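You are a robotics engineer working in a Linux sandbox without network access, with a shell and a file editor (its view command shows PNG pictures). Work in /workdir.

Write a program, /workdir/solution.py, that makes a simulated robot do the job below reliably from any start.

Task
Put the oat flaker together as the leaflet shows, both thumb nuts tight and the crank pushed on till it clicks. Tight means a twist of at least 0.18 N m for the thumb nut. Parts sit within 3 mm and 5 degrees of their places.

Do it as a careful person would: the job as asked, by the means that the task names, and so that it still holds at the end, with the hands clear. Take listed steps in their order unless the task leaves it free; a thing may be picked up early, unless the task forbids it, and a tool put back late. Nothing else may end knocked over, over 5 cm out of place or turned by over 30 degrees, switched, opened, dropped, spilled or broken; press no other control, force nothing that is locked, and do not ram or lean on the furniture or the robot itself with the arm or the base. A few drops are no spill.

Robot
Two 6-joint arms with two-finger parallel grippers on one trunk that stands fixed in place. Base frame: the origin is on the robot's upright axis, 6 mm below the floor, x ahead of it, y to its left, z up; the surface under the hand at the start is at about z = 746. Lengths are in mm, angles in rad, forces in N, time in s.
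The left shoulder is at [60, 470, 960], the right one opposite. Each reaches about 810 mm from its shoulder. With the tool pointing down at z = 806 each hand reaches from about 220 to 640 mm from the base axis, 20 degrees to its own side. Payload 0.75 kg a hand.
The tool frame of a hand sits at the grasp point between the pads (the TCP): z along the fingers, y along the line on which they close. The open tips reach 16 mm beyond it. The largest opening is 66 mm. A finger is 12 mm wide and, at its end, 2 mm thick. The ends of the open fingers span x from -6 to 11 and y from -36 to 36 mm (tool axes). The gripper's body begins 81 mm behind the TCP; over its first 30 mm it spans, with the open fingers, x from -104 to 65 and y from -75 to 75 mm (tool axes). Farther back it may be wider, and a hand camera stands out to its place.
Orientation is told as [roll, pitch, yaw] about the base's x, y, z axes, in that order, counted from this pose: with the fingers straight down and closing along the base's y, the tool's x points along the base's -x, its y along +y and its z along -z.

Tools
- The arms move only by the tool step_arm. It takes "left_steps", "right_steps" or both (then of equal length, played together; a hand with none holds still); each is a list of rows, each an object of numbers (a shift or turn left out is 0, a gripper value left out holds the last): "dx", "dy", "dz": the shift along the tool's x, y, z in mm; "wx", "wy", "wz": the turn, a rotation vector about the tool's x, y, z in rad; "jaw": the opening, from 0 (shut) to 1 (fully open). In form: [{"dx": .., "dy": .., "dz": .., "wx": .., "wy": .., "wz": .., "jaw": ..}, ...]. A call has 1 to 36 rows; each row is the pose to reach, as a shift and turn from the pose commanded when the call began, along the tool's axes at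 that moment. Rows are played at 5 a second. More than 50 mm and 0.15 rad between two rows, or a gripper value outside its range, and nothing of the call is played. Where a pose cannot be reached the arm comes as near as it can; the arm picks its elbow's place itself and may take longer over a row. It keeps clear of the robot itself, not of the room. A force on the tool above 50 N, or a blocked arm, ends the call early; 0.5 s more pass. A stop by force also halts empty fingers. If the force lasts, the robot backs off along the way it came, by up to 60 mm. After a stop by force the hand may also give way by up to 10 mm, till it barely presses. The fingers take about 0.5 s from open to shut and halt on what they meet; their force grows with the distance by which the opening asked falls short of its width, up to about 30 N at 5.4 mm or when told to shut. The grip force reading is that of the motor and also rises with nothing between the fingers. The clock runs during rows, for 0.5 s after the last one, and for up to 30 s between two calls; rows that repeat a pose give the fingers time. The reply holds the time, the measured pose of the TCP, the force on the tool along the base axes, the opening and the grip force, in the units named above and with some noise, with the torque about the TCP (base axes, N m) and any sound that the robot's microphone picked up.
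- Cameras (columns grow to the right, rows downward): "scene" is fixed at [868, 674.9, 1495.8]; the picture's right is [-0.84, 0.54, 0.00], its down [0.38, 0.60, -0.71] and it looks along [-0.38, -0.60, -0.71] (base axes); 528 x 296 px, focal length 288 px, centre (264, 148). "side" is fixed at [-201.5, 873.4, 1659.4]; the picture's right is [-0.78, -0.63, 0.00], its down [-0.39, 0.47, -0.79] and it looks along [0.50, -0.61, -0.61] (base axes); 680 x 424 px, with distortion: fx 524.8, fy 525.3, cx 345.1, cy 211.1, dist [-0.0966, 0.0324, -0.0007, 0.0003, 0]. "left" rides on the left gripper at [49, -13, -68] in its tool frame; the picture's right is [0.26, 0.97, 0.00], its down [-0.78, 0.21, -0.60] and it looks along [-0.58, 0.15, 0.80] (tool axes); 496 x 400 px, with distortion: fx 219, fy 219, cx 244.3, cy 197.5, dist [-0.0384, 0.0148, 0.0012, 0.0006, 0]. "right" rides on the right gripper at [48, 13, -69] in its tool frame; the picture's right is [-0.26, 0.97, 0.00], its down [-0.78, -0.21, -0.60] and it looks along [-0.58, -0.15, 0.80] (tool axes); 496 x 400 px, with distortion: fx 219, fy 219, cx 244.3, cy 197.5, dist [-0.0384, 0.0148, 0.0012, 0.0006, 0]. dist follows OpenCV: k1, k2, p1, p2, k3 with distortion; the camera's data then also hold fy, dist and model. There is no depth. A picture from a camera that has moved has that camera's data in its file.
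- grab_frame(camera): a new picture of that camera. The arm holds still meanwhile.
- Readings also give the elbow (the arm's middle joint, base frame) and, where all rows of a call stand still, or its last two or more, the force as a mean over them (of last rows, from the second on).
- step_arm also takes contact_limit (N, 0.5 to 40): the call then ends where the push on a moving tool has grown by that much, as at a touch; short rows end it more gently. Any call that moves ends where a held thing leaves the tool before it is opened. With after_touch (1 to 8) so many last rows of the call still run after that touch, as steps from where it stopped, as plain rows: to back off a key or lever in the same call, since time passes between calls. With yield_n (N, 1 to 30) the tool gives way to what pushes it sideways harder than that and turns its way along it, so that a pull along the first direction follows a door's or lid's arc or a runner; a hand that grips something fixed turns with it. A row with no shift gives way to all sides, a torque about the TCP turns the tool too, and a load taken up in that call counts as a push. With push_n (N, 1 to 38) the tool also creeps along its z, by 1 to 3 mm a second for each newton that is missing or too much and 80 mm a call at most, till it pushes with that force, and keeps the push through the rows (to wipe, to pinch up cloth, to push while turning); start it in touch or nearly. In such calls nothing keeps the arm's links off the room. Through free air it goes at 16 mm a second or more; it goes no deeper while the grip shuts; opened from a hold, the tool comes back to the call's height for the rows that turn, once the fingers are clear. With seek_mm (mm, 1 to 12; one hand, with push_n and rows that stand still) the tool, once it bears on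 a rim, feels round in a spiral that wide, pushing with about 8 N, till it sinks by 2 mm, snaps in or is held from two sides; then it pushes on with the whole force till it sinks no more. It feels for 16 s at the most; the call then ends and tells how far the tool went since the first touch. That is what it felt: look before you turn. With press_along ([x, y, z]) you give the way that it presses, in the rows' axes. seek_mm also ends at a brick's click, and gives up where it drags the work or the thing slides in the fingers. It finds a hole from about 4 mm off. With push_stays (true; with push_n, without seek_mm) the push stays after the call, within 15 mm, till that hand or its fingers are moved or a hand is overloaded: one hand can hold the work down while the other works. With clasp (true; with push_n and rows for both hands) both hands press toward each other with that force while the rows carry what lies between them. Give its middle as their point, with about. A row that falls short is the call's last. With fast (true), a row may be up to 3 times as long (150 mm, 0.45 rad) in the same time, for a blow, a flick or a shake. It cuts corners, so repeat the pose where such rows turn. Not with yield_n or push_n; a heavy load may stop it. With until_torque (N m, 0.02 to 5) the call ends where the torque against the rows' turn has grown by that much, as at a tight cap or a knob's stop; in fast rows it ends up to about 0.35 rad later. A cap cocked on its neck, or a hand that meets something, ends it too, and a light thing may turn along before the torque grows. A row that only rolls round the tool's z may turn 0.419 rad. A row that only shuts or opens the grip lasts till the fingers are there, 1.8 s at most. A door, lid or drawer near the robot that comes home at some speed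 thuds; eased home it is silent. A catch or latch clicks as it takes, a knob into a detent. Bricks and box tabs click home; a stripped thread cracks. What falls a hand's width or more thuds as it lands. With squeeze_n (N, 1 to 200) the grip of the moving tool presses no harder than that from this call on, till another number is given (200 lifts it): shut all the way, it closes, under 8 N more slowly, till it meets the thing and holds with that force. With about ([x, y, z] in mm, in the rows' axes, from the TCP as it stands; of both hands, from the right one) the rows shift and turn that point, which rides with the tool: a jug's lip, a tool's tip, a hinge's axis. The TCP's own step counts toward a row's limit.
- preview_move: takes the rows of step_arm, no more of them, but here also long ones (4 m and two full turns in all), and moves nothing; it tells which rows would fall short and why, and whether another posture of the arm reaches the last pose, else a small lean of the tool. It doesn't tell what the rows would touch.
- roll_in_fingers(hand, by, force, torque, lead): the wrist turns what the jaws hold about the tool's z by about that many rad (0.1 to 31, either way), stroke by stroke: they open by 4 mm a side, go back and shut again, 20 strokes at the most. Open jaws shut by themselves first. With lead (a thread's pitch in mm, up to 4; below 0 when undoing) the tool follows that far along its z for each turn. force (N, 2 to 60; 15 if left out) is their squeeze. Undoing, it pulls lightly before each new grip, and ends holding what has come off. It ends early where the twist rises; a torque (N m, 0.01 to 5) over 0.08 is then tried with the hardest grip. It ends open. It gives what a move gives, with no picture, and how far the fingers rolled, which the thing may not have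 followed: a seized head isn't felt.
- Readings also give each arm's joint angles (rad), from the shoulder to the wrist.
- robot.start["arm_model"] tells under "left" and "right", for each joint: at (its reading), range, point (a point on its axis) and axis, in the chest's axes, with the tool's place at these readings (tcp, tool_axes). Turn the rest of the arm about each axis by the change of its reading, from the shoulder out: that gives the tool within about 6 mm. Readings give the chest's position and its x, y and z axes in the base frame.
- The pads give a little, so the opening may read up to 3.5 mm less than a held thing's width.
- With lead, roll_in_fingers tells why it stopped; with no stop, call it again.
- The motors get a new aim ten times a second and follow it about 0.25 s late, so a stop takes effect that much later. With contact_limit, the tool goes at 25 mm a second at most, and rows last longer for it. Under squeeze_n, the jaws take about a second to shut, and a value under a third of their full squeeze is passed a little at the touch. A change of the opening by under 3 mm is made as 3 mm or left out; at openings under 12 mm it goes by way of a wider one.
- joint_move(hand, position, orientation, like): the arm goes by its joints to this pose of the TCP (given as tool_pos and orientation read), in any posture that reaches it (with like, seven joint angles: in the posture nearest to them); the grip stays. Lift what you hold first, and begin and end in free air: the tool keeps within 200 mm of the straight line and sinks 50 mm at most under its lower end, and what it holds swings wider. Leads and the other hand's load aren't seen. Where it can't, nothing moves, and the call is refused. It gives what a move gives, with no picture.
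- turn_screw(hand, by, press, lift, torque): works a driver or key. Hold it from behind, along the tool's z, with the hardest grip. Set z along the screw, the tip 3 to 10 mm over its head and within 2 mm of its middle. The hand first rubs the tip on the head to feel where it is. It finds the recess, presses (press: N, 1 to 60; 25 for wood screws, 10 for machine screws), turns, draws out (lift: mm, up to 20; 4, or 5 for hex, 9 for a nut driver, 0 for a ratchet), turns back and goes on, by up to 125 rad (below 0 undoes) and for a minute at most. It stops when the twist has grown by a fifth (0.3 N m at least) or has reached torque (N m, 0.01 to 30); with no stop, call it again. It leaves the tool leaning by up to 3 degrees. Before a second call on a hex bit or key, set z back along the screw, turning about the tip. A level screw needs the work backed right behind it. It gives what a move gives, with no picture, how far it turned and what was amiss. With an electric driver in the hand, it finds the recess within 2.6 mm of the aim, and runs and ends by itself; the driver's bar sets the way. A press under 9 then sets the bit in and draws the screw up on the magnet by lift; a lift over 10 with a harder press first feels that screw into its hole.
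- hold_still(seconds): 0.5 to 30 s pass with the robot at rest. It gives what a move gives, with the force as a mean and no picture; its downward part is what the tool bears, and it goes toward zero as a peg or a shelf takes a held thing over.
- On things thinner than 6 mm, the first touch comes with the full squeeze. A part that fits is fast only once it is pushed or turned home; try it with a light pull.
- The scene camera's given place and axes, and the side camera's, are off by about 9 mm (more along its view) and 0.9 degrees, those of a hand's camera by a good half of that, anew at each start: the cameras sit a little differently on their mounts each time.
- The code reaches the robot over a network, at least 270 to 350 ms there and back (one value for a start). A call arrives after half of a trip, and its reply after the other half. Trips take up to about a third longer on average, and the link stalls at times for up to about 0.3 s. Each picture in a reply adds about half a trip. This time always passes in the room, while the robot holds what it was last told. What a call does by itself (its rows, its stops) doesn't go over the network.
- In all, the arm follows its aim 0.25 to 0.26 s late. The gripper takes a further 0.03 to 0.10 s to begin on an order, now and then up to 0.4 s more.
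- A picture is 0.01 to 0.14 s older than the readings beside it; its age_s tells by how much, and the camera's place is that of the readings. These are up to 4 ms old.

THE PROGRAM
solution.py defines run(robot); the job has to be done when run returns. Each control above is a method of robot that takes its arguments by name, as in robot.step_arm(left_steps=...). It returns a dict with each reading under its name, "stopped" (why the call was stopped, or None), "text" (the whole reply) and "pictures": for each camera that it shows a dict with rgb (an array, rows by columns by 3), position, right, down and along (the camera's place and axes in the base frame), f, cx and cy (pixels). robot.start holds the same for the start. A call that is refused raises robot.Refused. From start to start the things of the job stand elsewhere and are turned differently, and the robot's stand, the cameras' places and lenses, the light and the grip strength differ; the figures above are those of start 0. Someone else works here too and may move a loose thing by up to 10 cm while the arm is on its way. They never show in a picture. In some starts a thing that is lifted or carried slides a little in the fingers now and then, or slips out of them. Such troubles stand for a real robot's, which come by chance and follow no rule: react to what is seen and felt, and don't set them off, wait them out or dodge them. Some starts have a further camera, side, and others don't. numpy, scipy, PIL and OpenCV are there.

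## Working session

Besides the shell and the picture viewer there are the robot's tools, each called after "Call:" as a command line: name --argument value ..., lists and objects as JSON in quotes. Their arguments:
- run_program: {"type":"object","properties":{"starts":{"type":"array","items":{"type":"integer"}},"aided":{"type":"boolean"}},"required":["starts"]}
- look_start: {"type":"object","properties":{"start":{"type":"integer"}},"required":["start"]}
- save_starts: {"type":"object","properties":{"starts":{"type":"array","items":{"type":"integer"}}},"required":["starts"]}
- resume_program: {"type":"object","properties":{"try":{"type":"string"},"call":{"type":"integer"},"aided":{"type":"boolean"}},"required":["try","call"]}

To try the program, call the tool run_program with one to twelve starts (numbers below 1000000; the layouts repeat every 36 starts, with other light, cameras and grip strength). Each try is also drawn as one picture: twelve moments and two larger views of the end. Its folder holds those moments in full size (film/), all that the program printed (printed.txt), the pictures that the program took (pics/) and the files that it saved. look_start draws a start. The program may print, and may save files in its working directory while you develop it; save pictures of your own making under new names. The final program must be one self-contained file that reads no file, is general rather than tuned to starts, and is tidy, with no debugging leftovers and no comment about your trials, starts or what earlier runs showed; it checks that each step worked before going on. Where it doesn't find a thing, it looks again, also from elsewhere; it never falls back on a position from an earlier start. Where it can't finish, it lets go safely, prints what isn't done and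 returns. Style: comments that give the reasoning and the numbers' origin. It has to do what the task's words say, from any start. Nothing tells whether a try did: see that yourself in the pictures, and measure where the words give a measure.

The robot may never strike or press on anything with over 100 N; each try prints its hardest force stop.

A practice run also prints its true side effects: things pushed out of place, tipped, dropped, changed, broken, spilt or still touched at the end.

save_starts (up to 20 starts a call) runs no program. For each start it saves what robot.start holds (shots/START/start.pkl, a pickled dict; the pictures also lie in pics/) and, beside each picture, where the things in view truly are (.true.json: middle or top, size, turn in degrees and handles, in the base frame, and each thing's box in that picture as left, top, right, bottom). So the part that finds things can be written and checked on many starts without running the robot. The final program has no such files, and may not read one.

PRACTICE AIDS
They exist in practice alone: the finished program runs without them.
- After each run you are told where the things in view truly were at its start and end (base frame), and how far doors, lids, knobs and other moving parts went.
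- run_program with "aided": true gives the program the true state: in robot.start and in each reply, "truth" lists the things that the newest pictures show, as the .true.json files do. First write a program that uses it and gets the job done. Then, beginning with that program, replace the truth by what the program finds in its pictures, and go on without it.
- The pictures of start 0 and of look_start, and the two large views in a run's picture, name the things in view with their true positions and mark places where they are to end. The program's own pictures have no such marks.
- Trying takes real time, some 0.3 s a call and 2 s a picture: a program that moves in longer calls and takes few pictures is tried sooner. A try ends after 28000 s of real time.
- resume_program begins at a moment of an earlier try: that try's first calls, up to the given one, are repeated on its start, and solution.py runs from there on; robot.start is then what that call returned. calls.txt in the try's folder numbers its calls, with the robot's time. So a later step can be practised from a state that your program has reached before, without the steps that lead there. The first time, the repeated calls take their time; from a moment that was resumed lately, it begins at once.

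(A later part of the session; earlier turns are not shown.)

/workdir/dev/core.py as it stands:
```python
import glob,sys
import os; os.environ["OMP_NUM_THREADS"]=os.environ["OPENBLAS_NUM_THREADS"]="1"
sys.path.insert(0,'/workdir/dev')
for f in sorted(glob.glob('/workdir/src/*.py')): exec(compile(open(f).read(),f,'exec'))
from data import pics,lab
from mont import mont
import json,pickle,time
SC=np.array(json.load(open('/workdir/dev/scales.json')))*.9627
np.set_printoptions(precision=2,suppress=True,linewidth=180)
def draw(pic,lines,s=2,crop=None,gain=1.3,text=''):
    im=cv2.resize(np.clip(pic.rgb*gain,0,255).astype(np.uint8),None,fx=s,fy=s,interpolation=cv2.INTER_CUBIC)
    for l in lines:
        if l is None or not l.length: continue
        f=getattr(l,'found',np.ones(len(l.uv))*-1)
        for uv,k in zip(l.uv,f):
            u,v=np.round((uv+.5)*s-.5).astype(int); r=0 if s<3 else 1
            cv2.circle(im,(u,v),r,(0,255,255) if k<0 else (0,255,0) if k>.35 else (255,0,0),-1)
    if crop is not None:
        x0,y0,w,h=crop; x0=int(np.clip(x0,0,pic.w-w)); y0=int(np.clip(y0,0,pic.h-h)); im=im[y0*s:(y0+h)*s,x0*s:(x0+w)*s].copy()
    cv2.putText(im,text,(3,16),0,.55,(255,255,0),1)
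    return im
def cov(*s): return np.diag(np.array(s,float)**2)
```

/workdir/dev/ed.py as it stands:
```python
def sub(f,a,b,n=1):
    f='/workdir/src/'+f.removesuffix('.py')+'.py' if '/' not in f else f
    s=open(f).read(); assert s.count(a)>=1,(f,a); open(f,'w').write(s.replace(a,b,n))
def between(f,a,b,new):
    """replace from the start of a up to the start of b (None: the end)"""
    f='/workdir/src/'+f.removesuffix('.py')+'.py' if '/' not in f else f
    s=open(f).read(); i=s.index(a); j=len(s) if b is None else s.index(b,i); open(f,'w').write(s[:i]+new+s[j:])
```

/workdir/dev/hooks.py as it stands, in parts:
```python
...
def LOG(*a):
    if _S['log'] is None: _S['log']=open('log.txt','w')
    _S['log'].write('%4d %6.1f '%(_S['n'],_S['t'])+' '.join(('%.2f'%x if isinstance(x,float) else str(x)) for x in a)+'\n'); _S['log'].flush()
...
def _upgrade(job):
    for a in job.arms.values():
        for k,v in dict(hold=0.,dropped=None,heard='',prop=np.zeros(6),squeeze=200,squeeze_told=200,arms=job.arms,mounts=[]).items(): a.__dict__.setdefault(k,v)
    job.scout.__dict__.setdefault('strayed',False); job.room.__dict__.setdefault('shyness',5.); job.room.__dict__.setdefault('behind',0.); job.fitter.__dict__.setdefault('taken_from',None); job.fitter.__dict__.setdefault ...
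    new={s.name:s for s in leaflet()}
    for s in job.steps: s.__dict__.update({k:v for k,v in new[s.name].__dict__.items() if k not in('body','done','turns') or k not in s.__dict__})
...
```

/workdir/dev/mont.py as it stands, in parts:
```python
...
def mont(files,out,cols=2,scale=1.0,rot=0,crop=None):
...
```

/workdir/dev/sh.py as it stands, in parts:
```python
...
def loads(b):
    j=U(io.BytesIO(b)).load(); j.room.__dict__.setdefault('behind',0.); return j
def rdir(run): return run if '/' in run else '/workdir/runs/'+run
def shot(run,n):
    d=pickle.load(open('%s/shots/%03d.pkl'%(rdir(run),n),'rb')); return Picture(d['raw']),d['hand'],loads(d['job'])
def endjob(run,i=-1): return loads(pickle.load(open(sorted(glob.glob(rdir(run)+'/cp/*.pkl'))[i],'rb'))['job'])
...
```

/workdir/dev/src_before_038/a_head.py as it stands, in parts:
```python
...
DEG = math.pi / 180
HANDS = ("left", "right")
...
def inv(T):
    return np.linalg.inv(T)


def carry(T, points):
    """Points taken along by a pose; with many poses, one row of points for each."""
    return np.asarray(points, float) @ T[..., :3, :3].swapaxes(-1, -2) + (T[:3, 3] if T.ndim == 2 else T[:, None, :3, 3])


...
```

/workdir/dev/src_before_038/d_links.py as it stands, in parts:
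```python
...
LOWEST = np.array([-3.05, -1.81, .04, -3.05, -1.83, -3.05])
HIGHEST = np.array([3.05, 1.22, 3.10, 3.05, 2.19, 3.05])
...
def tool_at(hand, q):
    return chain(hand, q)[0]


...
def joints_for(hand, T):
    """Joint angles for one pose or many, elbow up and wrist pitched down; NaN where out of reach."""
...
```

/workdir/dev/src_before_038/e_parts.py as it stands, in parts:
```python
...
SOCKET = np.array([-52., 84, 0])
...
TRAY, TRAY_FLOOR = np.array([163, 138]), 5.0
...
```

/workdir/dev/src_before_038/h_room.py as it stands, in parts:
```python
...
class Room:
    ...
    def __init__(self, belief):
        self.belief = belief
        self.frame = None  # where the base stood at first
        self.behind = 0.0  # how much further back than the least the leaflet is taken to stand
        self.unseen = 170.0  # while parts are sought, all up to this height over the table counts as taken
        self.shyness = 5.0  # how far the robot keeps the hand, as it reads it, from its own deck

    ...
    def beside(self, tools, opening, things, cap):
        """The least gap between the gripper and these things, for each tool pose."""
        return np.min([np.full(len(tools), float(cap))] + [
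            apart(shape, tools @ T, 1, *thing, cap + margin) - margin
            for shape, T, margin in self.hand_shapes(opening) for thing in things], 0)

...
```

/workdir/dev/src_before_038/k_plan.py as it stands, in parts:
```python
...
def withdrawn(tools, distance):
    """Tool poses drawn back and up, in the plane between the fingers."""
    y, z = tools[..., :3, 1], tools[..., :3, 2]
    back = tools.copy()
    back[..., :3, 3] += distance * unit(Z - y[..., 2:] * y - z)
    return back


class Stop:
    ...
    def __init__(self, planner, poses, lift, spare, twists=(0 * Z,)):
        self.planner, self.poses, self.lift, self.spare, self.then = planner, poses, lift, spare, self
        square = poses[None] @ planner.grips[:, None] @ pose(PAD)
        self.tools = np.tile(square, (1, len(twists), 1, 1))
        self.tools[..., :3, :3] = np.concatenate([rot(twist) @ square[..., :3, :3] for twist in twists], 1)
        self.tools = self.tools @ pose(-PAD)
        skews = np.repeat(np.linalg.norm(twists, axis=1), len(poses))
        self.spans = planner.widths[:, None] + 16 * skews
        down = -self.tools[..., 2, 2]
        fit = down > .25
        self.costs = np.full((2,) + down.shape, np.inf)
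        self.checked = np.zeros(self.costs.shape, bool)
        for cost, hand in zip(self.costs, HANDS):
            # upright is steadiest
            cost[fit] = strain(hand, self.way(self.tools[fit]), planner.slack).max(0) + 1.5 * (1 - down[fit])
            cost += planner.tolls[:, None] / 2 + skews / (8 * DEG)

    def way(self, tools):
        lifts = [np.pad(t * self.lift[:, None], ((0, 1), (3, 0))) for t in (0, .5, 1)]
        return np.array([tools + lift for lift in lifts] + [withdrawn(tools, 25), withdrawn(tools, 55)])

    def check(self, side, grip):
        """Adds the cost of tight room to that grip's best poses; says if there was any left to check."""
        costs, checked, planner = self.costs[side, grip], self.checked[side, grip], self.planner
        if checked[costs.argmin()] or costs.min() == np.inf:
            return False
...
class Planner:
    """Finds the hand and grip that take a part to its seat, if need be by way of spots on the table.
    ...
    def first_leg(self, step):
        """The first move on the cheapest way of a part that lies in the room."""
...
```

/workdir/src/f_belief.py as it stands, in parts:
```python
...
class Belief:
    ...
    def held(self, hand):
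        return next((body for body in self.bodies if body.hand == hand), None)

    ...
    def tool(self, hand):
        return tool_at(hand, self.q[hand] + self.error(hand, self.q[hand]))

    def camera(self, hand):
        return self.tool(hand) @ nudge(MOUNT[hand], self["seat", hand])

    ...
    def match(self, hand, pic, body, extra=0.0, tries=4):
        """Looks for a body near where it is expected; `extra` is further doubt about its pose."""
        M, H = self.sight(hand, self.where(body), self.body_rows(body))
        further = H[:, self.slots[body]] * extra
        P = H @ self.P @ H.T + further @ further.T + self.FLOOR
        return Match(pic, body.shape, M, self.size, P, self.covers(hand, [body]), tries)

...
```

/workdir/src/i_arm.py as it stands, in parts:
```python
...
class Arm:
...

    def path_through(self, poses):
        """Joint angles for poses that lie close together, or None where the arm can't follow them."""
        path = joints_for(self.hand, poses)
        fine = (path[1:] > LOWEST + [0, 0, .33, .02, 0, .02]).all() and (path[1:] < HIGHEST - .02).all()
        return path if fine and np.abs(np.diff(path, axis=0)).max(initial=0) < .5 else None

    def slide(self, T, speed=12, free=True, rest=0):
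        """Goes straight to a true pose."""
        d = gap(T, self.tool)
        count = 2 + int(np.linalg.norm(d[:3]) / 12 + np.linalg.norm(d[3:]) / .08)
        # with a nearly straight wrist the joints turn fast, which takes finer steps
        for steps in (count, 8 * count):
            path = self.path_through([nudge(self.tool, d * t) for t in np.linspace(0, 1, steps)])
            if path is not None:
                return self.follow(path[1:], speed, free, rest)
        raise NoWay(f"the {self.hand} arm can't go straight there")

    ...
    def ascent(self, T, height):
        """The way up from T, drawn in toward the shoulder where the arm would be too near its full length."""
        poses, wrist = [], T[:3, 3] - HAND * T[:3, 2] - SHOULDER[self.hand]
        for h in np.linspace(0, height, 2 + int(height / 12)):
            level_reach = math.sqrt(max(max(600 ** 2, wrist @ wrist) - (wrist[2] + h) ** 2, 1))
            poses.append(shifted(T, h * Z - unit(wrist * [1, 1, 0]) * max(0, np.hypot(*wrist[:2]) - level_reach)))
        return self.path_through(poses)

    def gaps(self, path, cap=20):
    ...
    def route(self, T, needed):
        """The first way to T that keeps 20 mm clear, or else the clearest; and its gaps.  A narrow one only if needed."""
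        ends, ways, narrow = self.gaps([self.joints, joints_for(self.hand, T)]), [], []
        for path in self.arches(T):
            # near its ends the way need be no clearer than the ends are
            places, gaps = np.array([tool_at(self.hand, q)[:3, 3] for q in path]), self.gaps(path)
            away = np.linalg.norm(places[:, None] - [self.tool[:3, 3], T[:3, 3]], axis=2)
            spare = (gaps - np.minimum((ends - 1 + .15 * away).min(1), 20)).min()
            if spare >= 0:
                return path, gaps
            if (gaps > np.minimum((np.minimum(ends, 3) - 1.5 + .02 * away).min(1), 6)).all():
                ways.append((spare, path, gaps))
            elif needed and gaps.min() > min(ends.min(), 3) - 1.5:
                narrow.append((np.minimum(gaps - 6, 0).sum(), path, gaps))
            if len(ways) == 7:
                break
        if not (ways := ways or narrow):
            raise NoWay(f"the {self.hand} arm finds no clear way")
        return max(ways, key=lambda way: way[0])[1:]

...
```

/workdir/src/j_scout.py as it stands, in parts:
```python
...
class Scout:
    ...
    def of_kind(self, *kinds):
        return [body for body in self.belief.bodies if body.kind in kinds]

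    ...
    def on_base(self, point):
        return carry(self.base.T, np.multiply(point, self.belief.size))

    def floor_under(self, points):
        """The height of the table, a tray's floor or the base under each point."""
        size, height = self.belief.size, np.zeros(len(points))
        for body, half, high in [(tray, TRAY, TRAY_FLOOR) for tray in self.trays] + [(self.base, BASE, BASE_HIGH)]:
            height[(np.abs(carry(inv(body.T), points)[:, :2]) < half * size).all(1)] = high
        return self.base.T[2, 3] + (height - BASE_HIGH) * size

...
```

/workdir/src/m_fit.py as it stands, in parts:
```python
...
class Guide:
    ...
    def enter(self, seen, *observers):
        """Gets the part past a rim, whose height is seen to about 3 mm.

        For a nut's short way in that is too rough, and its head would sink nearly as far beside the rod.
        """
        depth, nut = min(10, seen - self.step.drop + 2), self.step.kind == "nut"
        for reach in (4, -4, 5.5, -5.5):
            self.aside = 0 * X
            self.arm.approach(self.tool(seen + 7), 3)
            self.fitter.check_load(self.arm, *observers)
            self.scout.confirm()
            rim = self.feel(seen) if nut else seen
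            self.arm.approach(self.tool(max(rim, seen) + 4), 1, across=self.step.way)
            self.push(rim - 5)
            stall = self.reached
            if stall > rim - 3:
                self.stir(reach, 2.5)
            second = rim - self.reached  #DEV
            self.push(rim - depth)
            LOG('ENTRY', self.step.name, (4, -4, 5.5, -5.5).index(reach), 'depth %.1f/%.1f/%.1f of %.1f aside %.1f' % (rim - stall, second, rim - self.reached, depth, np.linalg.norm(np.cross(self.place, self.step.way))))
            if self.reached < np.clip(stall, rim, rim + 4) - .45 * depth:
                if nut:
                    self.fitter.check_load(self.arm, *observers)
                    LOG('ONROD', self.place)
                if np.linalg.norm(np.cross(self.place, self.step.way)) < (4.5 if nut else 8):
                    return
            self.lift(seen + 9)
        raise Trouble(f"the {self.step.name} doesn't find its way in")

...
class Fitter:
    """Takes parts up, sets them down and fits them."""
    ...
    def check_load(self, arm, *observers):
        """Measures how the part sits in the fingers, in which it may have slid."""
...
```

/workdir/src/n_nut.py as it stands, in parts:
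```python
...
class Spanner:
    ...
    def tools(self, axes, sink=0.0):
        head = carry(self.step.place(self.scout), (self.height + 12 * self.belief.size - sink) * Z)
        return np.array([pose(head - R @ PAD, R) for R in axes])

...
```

View /workdir/dev/m.png

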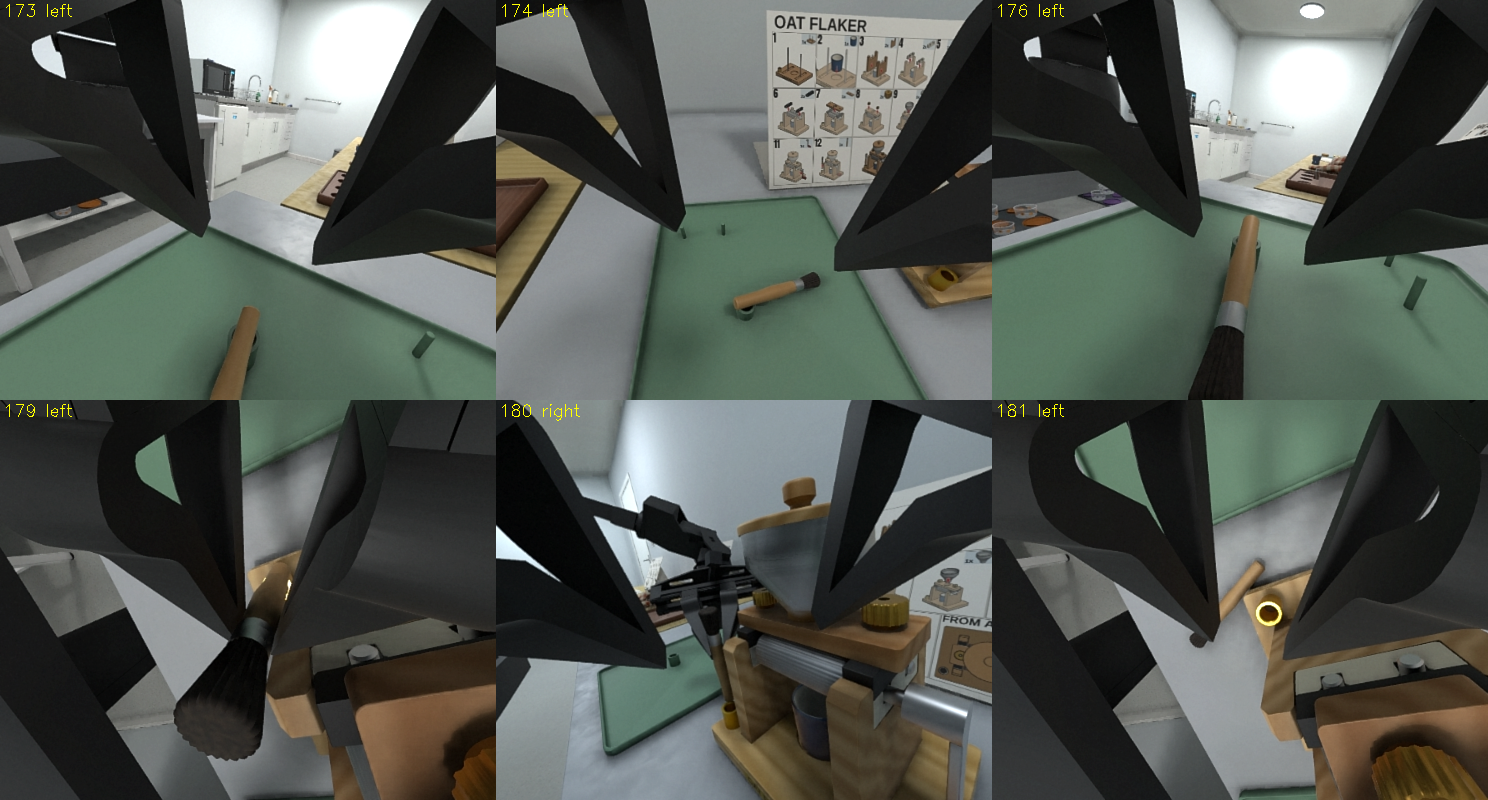

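```bash
cd /workdir/dev && python - <<'EOF'
from sh import *
fs=sorted(glob.glob('/workdir/runs/037_start18/film/*.png'))[5:11]
ims=[cv2.imread(f)[...,::-1] for f in fs]; print(ims[0].shape)
mont([cv2.resize(i,None,fx=500/i.shape[1],fy=500/i.shape[1],interpolation=cv2.INTER_AREA) for i in ims],'/workdir/dev/m.png',3)
EOF
grep "CHECKPOINT\|TAKE" ../runs/037_start18/log.txt | cut -c1-90 | tail -22;  grep -n "brush" ../src/e_parts.py ../src/g_search.py
```

```text
(400, 640, 3)
 547 1421.6 CHECKPOINT attempt right nut cpu 99
 547 1421.6 TAKE nut left cost 1.0 tilt 44 w 24.8 spot None
 707 1920.3 CHECKPOINT attempt hopper cpu 106
 707 1920.3 TAKE hopper right cost 0.4 tilt 22 w 3.0 spot None
 735 1983.2 CHECKPOINT attempt lid cpu 108
 735 1983.2 TAKE lid right cost 0.5 tilt 29 w 23.8 spot None
 756 2030.8 CHECKPOINT attempt crank cpu 111
 756 2030.8 TAKE crank right cost 2.3 tilt 25 w 21.5 spot None
 766 2053.7 CHECKPOINT attempt crank cpu 112
 771 2062.3 TAKE crank right cost 2.5 tilt 25 w 21.5 spot None
 803 2133.2 CHECKPOINT attempt brush cpu 117
 803 2133.2 TAKE brush left cost 0.4 tilt 30 w 14.9 spot None
 806 2145.6 CHECKPOINT attempt brush cpu 119
 811 2161.1 TAKE brush left cost 1.1 tilt 36 w 14.9 spot None
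 842 2235.0 CHECKPOINT attempt brush cpu 125
 846 2244.7 CHECKPOINT attempt brush cpu 144
 850 2269.5 CHECKPOINT attempt brush cpu 148
 855 2282.1 CHECKPOINT attempt brush cpu 151
 859 2290.4 CHECKPOINT attempt brush cpu 156
 863 2301.9 CHECKPOINT attempt brush cpu 161
 867 2313.9 CHECKPOINT attempt brush cpu 164
 872 2329.4 CHECKPOINT end cpu 168
../src/e_parts.py:96:    "brush": Shape().lathe([(6.6, 0), (6.6, 22), (7.8, 45), (7, 78), (7, 90), (9.4, 115)]).ring(115 * Z, 9.4),
../src/e_parts.py:102:MASS = {"side": .12, "block": .03, "clamp": .03, "plate": .07, "nut": .05, "cup": .06, "brush": .015,
../src/e_parts.py:108:            "brush": (Z, 0), "hopper": (Z, 0), "lid": (Z, 0), "long roller": (Y, 0), "short roller": (Y, 0),
../src/e_parts.py:120:          "cup": [86 * X, 180 * X], "brush": [89 * X], "hopper": [57 * X, 90 * X, 180 * X],
../src/g_search.py:6:         "clamp": ("dark", .4, .75), "nut": ("warm", .5, .75), "cup": ("blue", .05, .57), "brush": ("warm", .2, .6),
../src/g_search.py:137:    A look-alike in one picture, such as a nut for the brush seen from above, fails in the others.
```

View /workdir/dev/m.png

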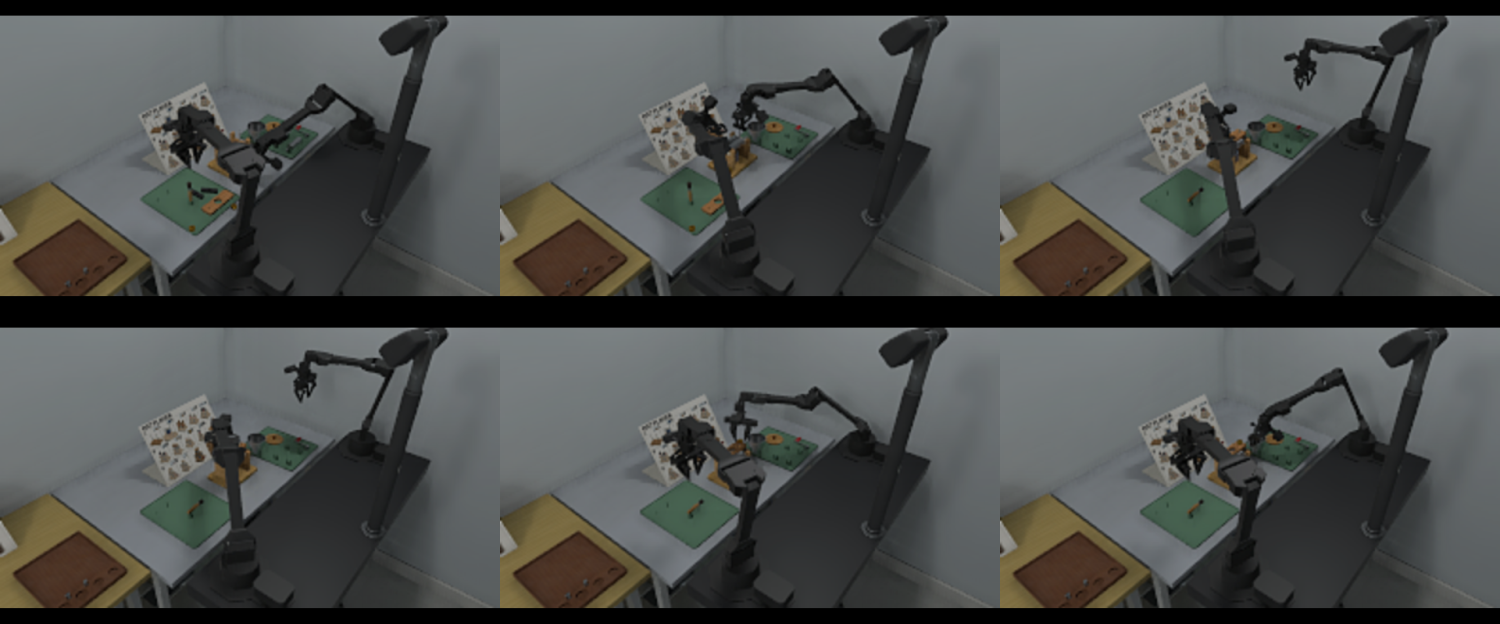

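```bash
cd /workdir && awk '$2>=834 && $2<=1000' runs/037_start18/log.txt | grep "move left v[0-9][0-9]\|TAKE\|PIC.*left\|move left v7" | cut -c1-150 | head -40
```

```text
 353  844.3   move left v42 to [ 341.5  375.5 1073. ] err [ 1.5 -0.5  3. ] [-0.4 -0.4 -0.1] w 66.0 F [7.5, -4.9, 2.9]
 358  854.7 TAKE plate left cost 1.0 tilt 38 w 53.4 spot None
 360  866.7   move left v42 to [361.7 209.9 824.4] err [ 1.  -1.   1.3] [ 0.1 -0.   0.2] w 66.0 F [1.3, -1.6, 4.0]
 361  866.7 PIC 98 left
 363  870.0 PIC 99 left
 366  877.1   move left v7 to [357.2 230.  816. ] err [-2.6  2.6 -1.1] [ 0.5  0.9 -0.1] w 53.0 F [-1.7, 0.4, -5.9]
 367  877.1 PIC 100 left
 369  887.1   move left v28 to [488.3  -1.7 942.3] err [ 0.4  1.5 -2. ] [0.2 0.1 0.4] w 53.0 F [1.1, -1.5, 3.8]
 372  892.3 PIC 101 left
 382  912.6 PIC 103 left
 382  912.6 TAKE nut left cost 0.2 tilt 22 w 24.8 spot None
 383  917.9   move left v42 to [358.  416.7 831.4] err [ 1.7 -0.5  0. ] [-0.  -0.1  0. ] w 54.9 F [2.2, -1.2, 3.5]
 384  917.9 PIC 104 left
 386  921.3 PIC 105 left
 389  928.4   move left v7 to [345.1 414.2 817.2] err [-0.3 -1.1 -1.2] [-0.2  0.2 -0.7] w 24.2 F [1.6, -0.3, -8.9]
 390  928.4 PIC 106 left
 391  935.0   move left v28 to [485.   52.5 944.9] err [-0.7  0.1 -0.3] [0.1 0.  0.1] w 24.2 F [1.1, -1.0, 3.0]
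 394  940.6 PIC 107 left
 409  969.3 PIC 109 left
 410  975.6   move left v42 to [483.   46.5 960.3] err [ 0.1  0.6 -1.5] [ 0.2  0.  -0.1] w 37.2 F [-1.4, 2.1, 2.9]
 411  975.6 PIC 110 left
 413  981.8   move left v20 to [486.8  39.5 934. ] err [ 0.1 -0.8  1.7] [-0.2 -0.  -0. ] w 37.2 F [-12.1, 17.6, -2.6]
 414  981.8 PIC 111 left
 416  989.9   move left v20 to [488.3  41.5 932.4] err [ 0.1 -0.2  1.9] [-0.1 -0.3  0.2] w 24.8 F [-16.1, 12.0, -0.7]
 417  995.1   move left v20 to [486.3  40.7 934.2] err [-0.4  0.6  2. ] [-0.2 -0.1  0.3] w 36.9 F [-12.1, 17.0, -2.9]
```

```bash
cd /workdir/dev && python sh.py 037_start18 98,100,102,104,106,108 1 3
```

```text
(no output)
```

View /workdir/dev/m.png

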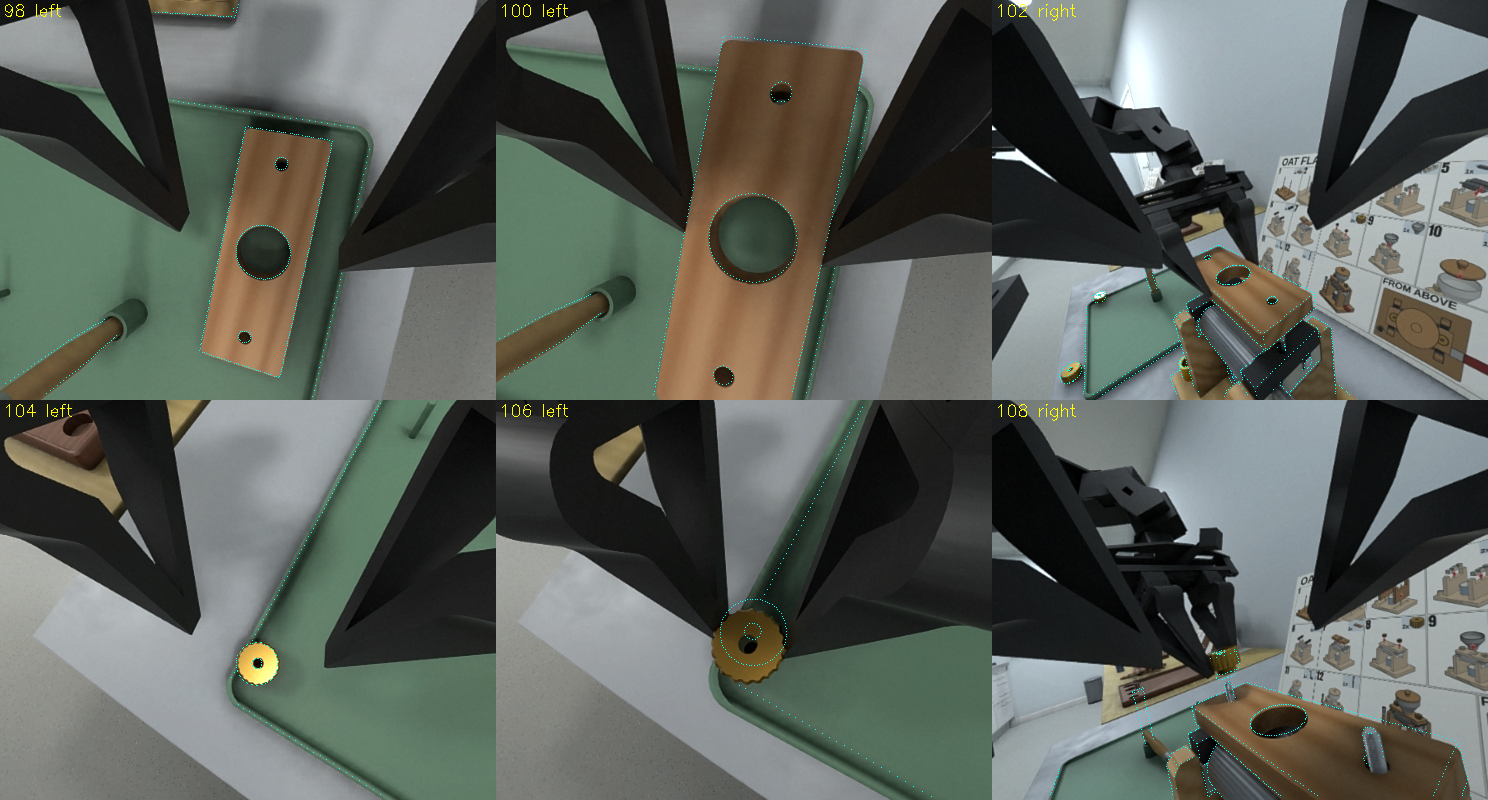

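```bash
cd /workdir && awk '$1>=383 && $1<=391' runs/037_start18/log.txt | cut -c1-170; sed -n 384,392p runs/037_start18/calls.txt | cut -c1-150; cd dev; python - <<'EOF'
from sh import *
core.LOG=lambda *a:0
for n,m in((103,104),(106,107)):
    pic,h,job=shot('037_start18',n); T=shot('037_start18',m)[2].arms['left'].tool
    arm=job.arms['left']; B=job.belief; br=job.scout.of_kind('brush')[0]
    path,gaps=arm.route(T,True); tools=np.array([tool_at('left',q) for q in path])
    g=job.room.beside(tools,arm.width,[(br.shape,br.T,B.size)],80)
    i=g.argmin(); print(np.round(g),tools[i,:3,3],tools[:,2,3].max())
EOF
```

```text
 383  917.9   move left v42 to [358.  416.7 831.4] err [ 1.7 -0.5  0. ] [-0.  -0.1  0. ] w 54.9 F [2.2, -1.2, 3.5]
 384  917.9 PIC 104 left
 384  917.9   TRUTH thumb nut [294.0, 219.0, 757.0] yaw 136.00 tilt 0 [748.0, 766.0]
 384  917.9   TRUTH thumb nut [342.0, 417.0, 763.0] yaw 99.00 tilt 7 [752.0, 774.0]
 384  917.9   match nut share 0.88 len 175 seen 1.00 sur 2.7 [-0.76 -0.07 -4.84] [-0.01  0.08 -0.  ]
 385  921.3   move left v6 to [351.3 415.8 794.3] err [ 1.7 -0.3 -0.3] [-0.  -0.2 -0.2] w 54.9 F [1.2, -0.3, 2.8]
 386  921.3 PIC 105 left
 386  921.3   TRUTH thumb nut [294.0, 219.0, 757.0] yaw 136.00 tilt 0 [748.0, 766.0]
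 386  921.3   TRUTH thumb nut [342.0, 417.0, 763.0] yaw 99.00 tilt 7 [752.0, 774.0]
 386  921.3   match nut share 0.83 len 232 seen 1.00 sur 1.4 [0.81 0.22 0.24] [ 0.22 -0.05  0.09]
 387  924.0   move left v6 to [346.2 414.9 774. ] err [ 0.6 -0.5  0.9] [-0.  -0.1 -0.2] w 54.9 F [2.0, -0.2, 3.5]
 388  925.6   grip left 0.0 -> 24.5
 388  925.6   sighting nut 1.08 w2.0 p0.99 [339. 414. 752.]
 388  925.6   sighting nut 0.71 w2.0 p0.99 [339. 413. 774.]
 388  925.6 TWINS nut 0 [197, 130] [1.25 1.25]
 389  928.4   move left v7 to [345.1 414.2 817.2] err [-0.3 -1.1 -1.2] [-0.2  0.2 -0.7] w 24.2 F [1.6, -0.3, -8.9]
 390  928.4 PIC 106 left
 390  928.4   TRUTH thumb nut [294.0, 219.0, 757.0] yaw 136.00 tilt 0 [748.0, 766.0]
 390  928.4   TRUTH thumb nut [335.0, 414.0, 809.0] yaw 122.00 tilt 3 [799.0, 819.0]
 390  928.4   match nut* share 0.55 len 302 seen 0.99 sur 4.5 [-4.88 -0.89  4.13] [ 0.44 -1.49 -0.02]
 390  928.4   match nut* share 0.56 len 310 seen 1.00 sur 1.5 [-6.56 -1.5   5.28] [-1.    3.92  0.08]
 390  928.4   match nut* share 0.57 len 305 seen 1.00 sur 2.1 [-6.59 -1.68  5.18] [-1.71  4.09  1.97]
 390  928.4   match nut* share 0.58 len 310 seen 1.00 sur 1.1 [-7.44 -1.95  5.55] [-1.82  7.07  7.  ]
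 390  928.4   load [ 4.24  0.42 20.44] doubt [0.59 0.43 0.45 1.46 1.98 2.23]
 391  935.0   move left v28 to [485.   52.5 944.9] err [-0.7  0.1 -0.3] [0.1 0.  0.1] w 24.2 F [1.1, -1.0, 3.0]
384 918.2 s grab_frame
385 921.3 s step_arm
386 921.6 s grab_frame
387 924.0 s step_arm
388 925.6 s step_arm
389 928.4 s step_arm
390 928.7 s grab_frame
391 935.0 s step_arm
392 939.2 s step_arm
[80. 80. 80. 80. 80. 80. 80. 80. 80. 80. 80. 80. 80. 80. 80. 80. 80. 80. 80. 80. 80. 80. 80. 80. 76. 71. 67. 64. 60. 56. 53. 49. 45. 45. 44. 42. 39. 37. 37. 37. 37. 37. 38. 38.
 38. 38. 38. 38. 38. 37. 37. 37. 37. 37. 39. 41. 41. 44. 48. 52. 56. 60. 64. 66. 70. 62. 57. 54. 53. 45. 38. 34. 34.] [357.91 416.64 831.44] 960.1255786437637
[35. 37. 37. 38. 46. 55. 64. 75. 77. 79. 80. 80. 80. 80. 77. 74. 71. 68. 64. 61. 58. 56. 56. 56. 56. 51. 50. 50. 51. 52. 53. 54. 54. 55. 55. 55. 55. 56. 56. 56. 56. 56. 61. 64.
 64. 65. 65. 69. 73. 80. 80. 80. 80. 80. 80. 80. 80. 80. 80. 80. 80. 80. 80. 80. 80. 80. 80. 80. 80. 80. 80. 80. 80. 80. 80. 80.] [344.92 414.26 828.44] 969.8540577570897
```

```bash
cd /workdir; sed -n 1,180p src/e_parts.py | grep -v "^$" | sed -n 1,175p | cut -c1-170 | grep -n "TRAY\|tray\|PAD\|nut\|TIP\|FINGER" ; cd dev; python - <<'EOF'
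from sh import *
core.LOG=lambda *a:0
pic,h,job=shot('037_start18',106); B=job.belief; T=job.fitter.taken_with; tr=job.scout.of_kind('left tray')[0]
for w in (55,45,35,30,25): print(w,job.room.beside(T[None],w,[(tr.shape,tr.T,B.size)],20))
print(carry(inv(tr.T),job.fitter.taken_from[:3,3]),TRAY*B.size,tr.T[:3,3],[carry(inv(tr.T)@T,[x,y,16]) for x in(-6,11) for y in(-12.5,12.5)])
EOF
RAW=1 python sh.py 037_start18 105,106 2 2 120,30,300,230
```

```text
10:TRAY, TRAY_FLOOR = np.array([163, 138]), 5.0
56:def tray_shape(holders):
57:    a, b = TRAY
59:                        (10 - a, -b), (a - 10, -b)], X, Y, 1, 10).box((-a, a), (-b, b), (0, TRAY_FLOOR))
65:SHAPES = {kind: shape.done(12 if "tray" in kind else 5) for kind, shape in {
70:    "nut": Shape(1).lathe([(7.8, 0), (7.8, 5)]).lathe([(12.5, 5), (12.5, 18)]).ring(5 * Z, 12.5, -Z)
74:    "left tray": tray_shape([(-27, 22, 11, 27), (93.5, 40.5, 3, 36), (93.5, 100, 3, 36)]),
75:    "right tray": tray_shape([(95, 72, 21, 20)] + [(x, y, 10, 24) for x in (-120, -46) for y in (-9, 99)]),
78:MASS = {"side": .12, "block": .03, "clamp": .03, "plate": .07, "nut": .05, "cup": .06, "brush": .015,
81:SYMMETRY = {"side": (Z, 2), "block": (Z, 2), "clamp": (Z, 2), "plate": (Z, 2), "nut": (Z, 0), "cup": (Z, 0),
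86:# How a part lies when laid out (the crank flat, nuts also aslant on a tray's rim), and how
88:LAID_OUT = {"crank": [-90 * Y], "nut": [0 * X, 35 * X]}
89:FALLEN = {"side": [90 * X, 90 * Y], "block": [90 * X, 180 * X], "clamp": [90 * X], "nut": [90 * X, 180 * X],
114:TWINS = {"nut": (11.5, [180]), "cup": (26, [180]), "clamp": (CLAMP_HIGH / 2, [90, -90]),
120:TIP_FAR, TIP_NEAR, TIP_BACK = np.array([-1.6, 0, 16.3]), np.array([8.1, 0, 16.3]), np.array([8.1, 2.1, 16.3])
121:PAD = np.array([3.2, 0, 11])  # the middle of what grips: the fingers touch near their tips
123:FINGER = (Shape().solid([TIP_FAR, TIP_NEAR, TIP_BACK, TIP_FAR + 2.1 * Y, OUTER_END, (-13, 15.8, -15.6), INNER_END,
55 [1.27]
45 [1.37]
35 [1.47]
30 [1.52]
25 [-0.24]
[-133.9   126.43    1.27] [161.88 137.05] [472.04 286.93 750.7 ] [array([-124.52,  115.88,    5.19]), array([-131.04,  140.01,    5.69]), array([-139.71,  111.65,   11.55]), array([-146.22,  135.78,   12.05])]
```

View /workdir/dev/m.png

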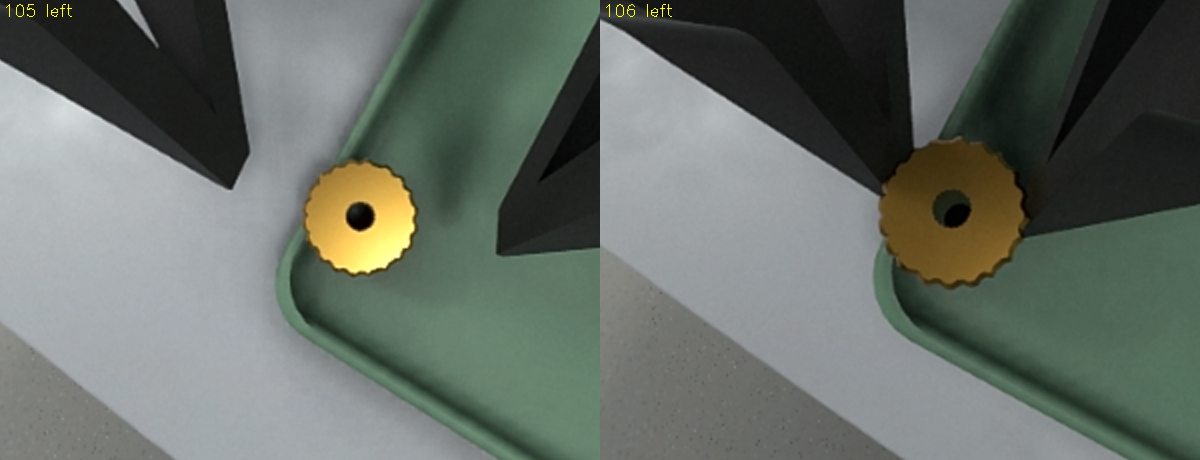

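```bash
cd /workdir; grep -n "def tray_shape" -A10 src/e_parts.py; grep -n "    def " src/b_shape.py; grep -n "def wall" -A16 src/b_shape.py; grep -h "TRUTH thumb nut" runs/03[357]_*/log.txt | awk '$8+0<790' | sed 's/.*nut//' | awk '{print $7}' | sort -n | uniq -c | head -30 | tr '\n' ';'
```

```text
77:def tray_shape(holders):
78-    a, b = TRAY
79-    s = Shape(4).prism([(a, 10 - b), (a, b - 10), (a - 10, b), (10 - a, b), (-a, b - 10), (-a, 10 - b),
80-                        (10 - a, -b), (a - 10, -b)], X, Y, 1, 10).box((-a, a), (-b, b), (0, TRAY_FLOOR))
81-    for sign in (1, -1):
82-        s.box(((a - 6) * sign, a * sign), (-b, b), (0, 11)).box((-a, a), ((b - 6) * sign, b * sign), (0, 11))
83-    for x, y, r, h in holders:
84-        s.solid(np.array([x, y, 0]) + np.r_[r * circle(Z, 8), r * circle(Z, 8) + h * Z])
85-    return s
86-
87-
12:    def __init__(self, spacing=1.5):
16:    def line(self, a, b, n1, n2, hole=0):
23:    def ring(self, centre, r, axis=Z, hole=0):
31:    def solid(self, points):
35:    def box(self, xs, ys, zs):
38:    def prism(self, outline, u, v, lo, hi):
49:    def lathe(self, profile, centre=(0, 0, 0), axis=Z):
58:    def done(self, coarse=5.0):
82:    def seen_from(self, eye):
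109:    def hides(self, eye, points, grow=-.5):
124:    def distance(self, points):
129:    def nearest(self, points, cap):
   1193 0;     10 1;      3 2;      1 3;      1 4;      1 5;     20 7;      3 23;     20 24;     49 42;      1 44;      1 86;     17 90;     91 180;
```

```bash
cd /workdir/dev && cat > e2.py <<'EOF'
from ed import *
between('i_arm','    def path_through(self, poses):','    def slide(','''    def path_through(self, poses, giving=False):
        """Joint angles for poses that lie close together, or None where the arm can't follow them.

        If `giving`, the wrist stays at its limits where the poses would take it beyond.
        """
        path, low, high = joints_for(self.hand, poses), LOWEST + [0, 0, .33, .02, 0, .02], HIGHEST - .02
        if giving:
            path[1:, 3:] = np.clip(np.unwrap(path, axis=0), low + .02, high - .02)[1:, 3:]
        fine = (path[1:] > low).all() and (path[1:] < high).all()
        return path if fine and np.abs(np.diff(path, axis=0)).max(initial=0) < .5 else None

''')
sub('i_arm','''max(0, np.hypot(*wrist[:2]) - level_reach)))
        return self.path_through(poses)
''','''max(0, np.hypot(*wrist[:2]) - level_reach)))
        return self.path_through(poses, giving=True)
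''')
sub('i_arm','''        if not (ways := ways or narrow):
''','''        if not (ways := ways or narrow):
            self.room.barred += [(self.hand, T)] * needed
''')
sub('h_room','''        self.shyness = 5.0''','''        self.barred = []  # the hands and tool poses to which no way was found
        self.shyness = 5.0''')
sub('k_plan','''            cost += planner.tolls[:, None] / 2 + skews / (8 * DEG)
''','''            cost += planner.tolls[:, None] / 2 + skews / (8 * DEG)
        for hand, T in planner.room.barred:
            near = np.linalg.norm(self.tools[..., :3, 3] - T[:3, 3], axis=-1) < np.linalg.norm(lift) + 30
            self.costs[HANDS.index(hand)] += 4 * near * (self.tools[..., :3, 2] @ T[:3, 2] > math.cos(12 * DEG))
        # fingers that close across a tray's rim may lift the tray
        tips = [self.tools[..., :3, 3] + 16 * self.tools[..., :3, 2]
                + sign * (self.spans[..., None] / 2 + 15) * self.tools[..., :3, 1] for sign in (1, -1)]
        floors = np.array([planner.scout.floor_under(tip[fit]) for tip in tips])
        self.costs[:, fit] += 3 * (np.ptp(floors, axis=0) > 1) * (tips[0][fit][:, 2] < planner.room.table + 18)
''')
sub('m_fit','''                if nut:
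                    self.fitter.check_load(self.arm, *observers)
                    LOG('ONROD', self.place)
''','''                # a round part may have turned in the fingers and gone past its guide
                if nut or self.step.kind == "brush":
                    self.fitter.check_load(self.arm, *observers)
                    LOG('ONROD', self.place)
''')
EOF
python e2.py; cd ..; sed -i "s/job.room.__dict__.setdefault('behind',0.);/job.room.__dict__.setdefault('behind',0.); job.room.__dict__.setdefault('barred',[]);/" dev/hooks.py; sed -i "s/j.room.__dict__.setdefault('behind',0.);/j.room.__dict__.setdefault('behind',0.); j.room.__dict__.setdefault('barred',[]);/" dev/sh.py; cd dev; python - <<'EOF'
from sh import *
core.LOG=lambda *a:0
job=endjob('037_start34'); st=[s for s in job.steps if not s.done][0]; b=[b for b in job.scout.loose if b.kind=='clamp'][0]
leg=Planner(job.scout,b).first_leg(st); print(leg.cost,leg.hand,leg.tool[:3,2]); arm=job.arms['left']; arm.opening=30; job.belief.jaws['left']=30
p,g=arm.route(withdrawn(leg.tool,55),True); print(g.round())
pic,h,job=shot('037_start18',103)
for b in job.scout.loose:
    if b.kind=='nut': leg=Planner(job.scout,b).first_leg([s for s in job.steps if s.kind=='nut'][0]); print(b.T[:3,3],leg.cost,leg.tool[:3,1],leg.tool[:3,2])
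pic,h,job=shot('037_start18',180); B=job.belief; b=B.held('left')
for ex in (0,)+Fitter.SLIPS:
    m=B.match(h,pic,b,ex,tries=8); T=B.camera(h)@m.T; print(m.share,m.all_round,m.length,m.surprise,T[:3,3],T[:3,2])
print(job.scout.on_base(SOCKET))
EOF
python sh.py 037_start18 180,179 3 2 180,40,200,260
```

```text
4.96105586495367 left [-0.79 -0.04 -0.61]
[20. 20. 20. 20. 20. 20. 20. 20. 20. 20. 20. 20. 20. 20. 20. 20. 20. 20. 20. 20. 20. 20. 20. 20. 20. 20. 20. 20. 20. 20. 20. 20. 20. 20. 20. 20. 20. 20. 20. 20. 20. 20. 20. 20.
 20. 20. 20. 20. 20. 20. 20. 20. 20. 20. 20. 20. 20. 20. 20. 20. 20. 20. 20. 20. 20. 20. 20. 20. 20. 20. 20. 20. 20. 20. 20. 20. 20. 20. 20.]
[339.39 414.19 756.37] 0.39468222601647057 [1.   0.   0.01] [ 0.01  0.4  -0.92]
[292.04 216.56 750.62] 0.2666137284437689 [ 0.26  0.97 -0.01] [-0.36  0.09 -0.93]
0.4264775170324432 0.3588540666316324 145.0 2.5156876790057767 [439.85  70.11 797.7 ] [-0.01 -0.02  1.  ]
0.5089037308240908 0.5874603885424892 167.5 2.9599708298413376 [437.65  67.64 810.09] [ 0.02 -0.02  1.  ]
0.5364120970249053 0.40922505765292794 152.5 1.7452893956953788 [441.77  73.   798.82] [-0.11 -0.21  0.97]
0.5078568317697733 0.430832686128559 175.0 1.7571307680835364 [436.23  60.05 809.  ] [-0.11 -0.19  0.98]
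[436.81  69.1  773.62]
```

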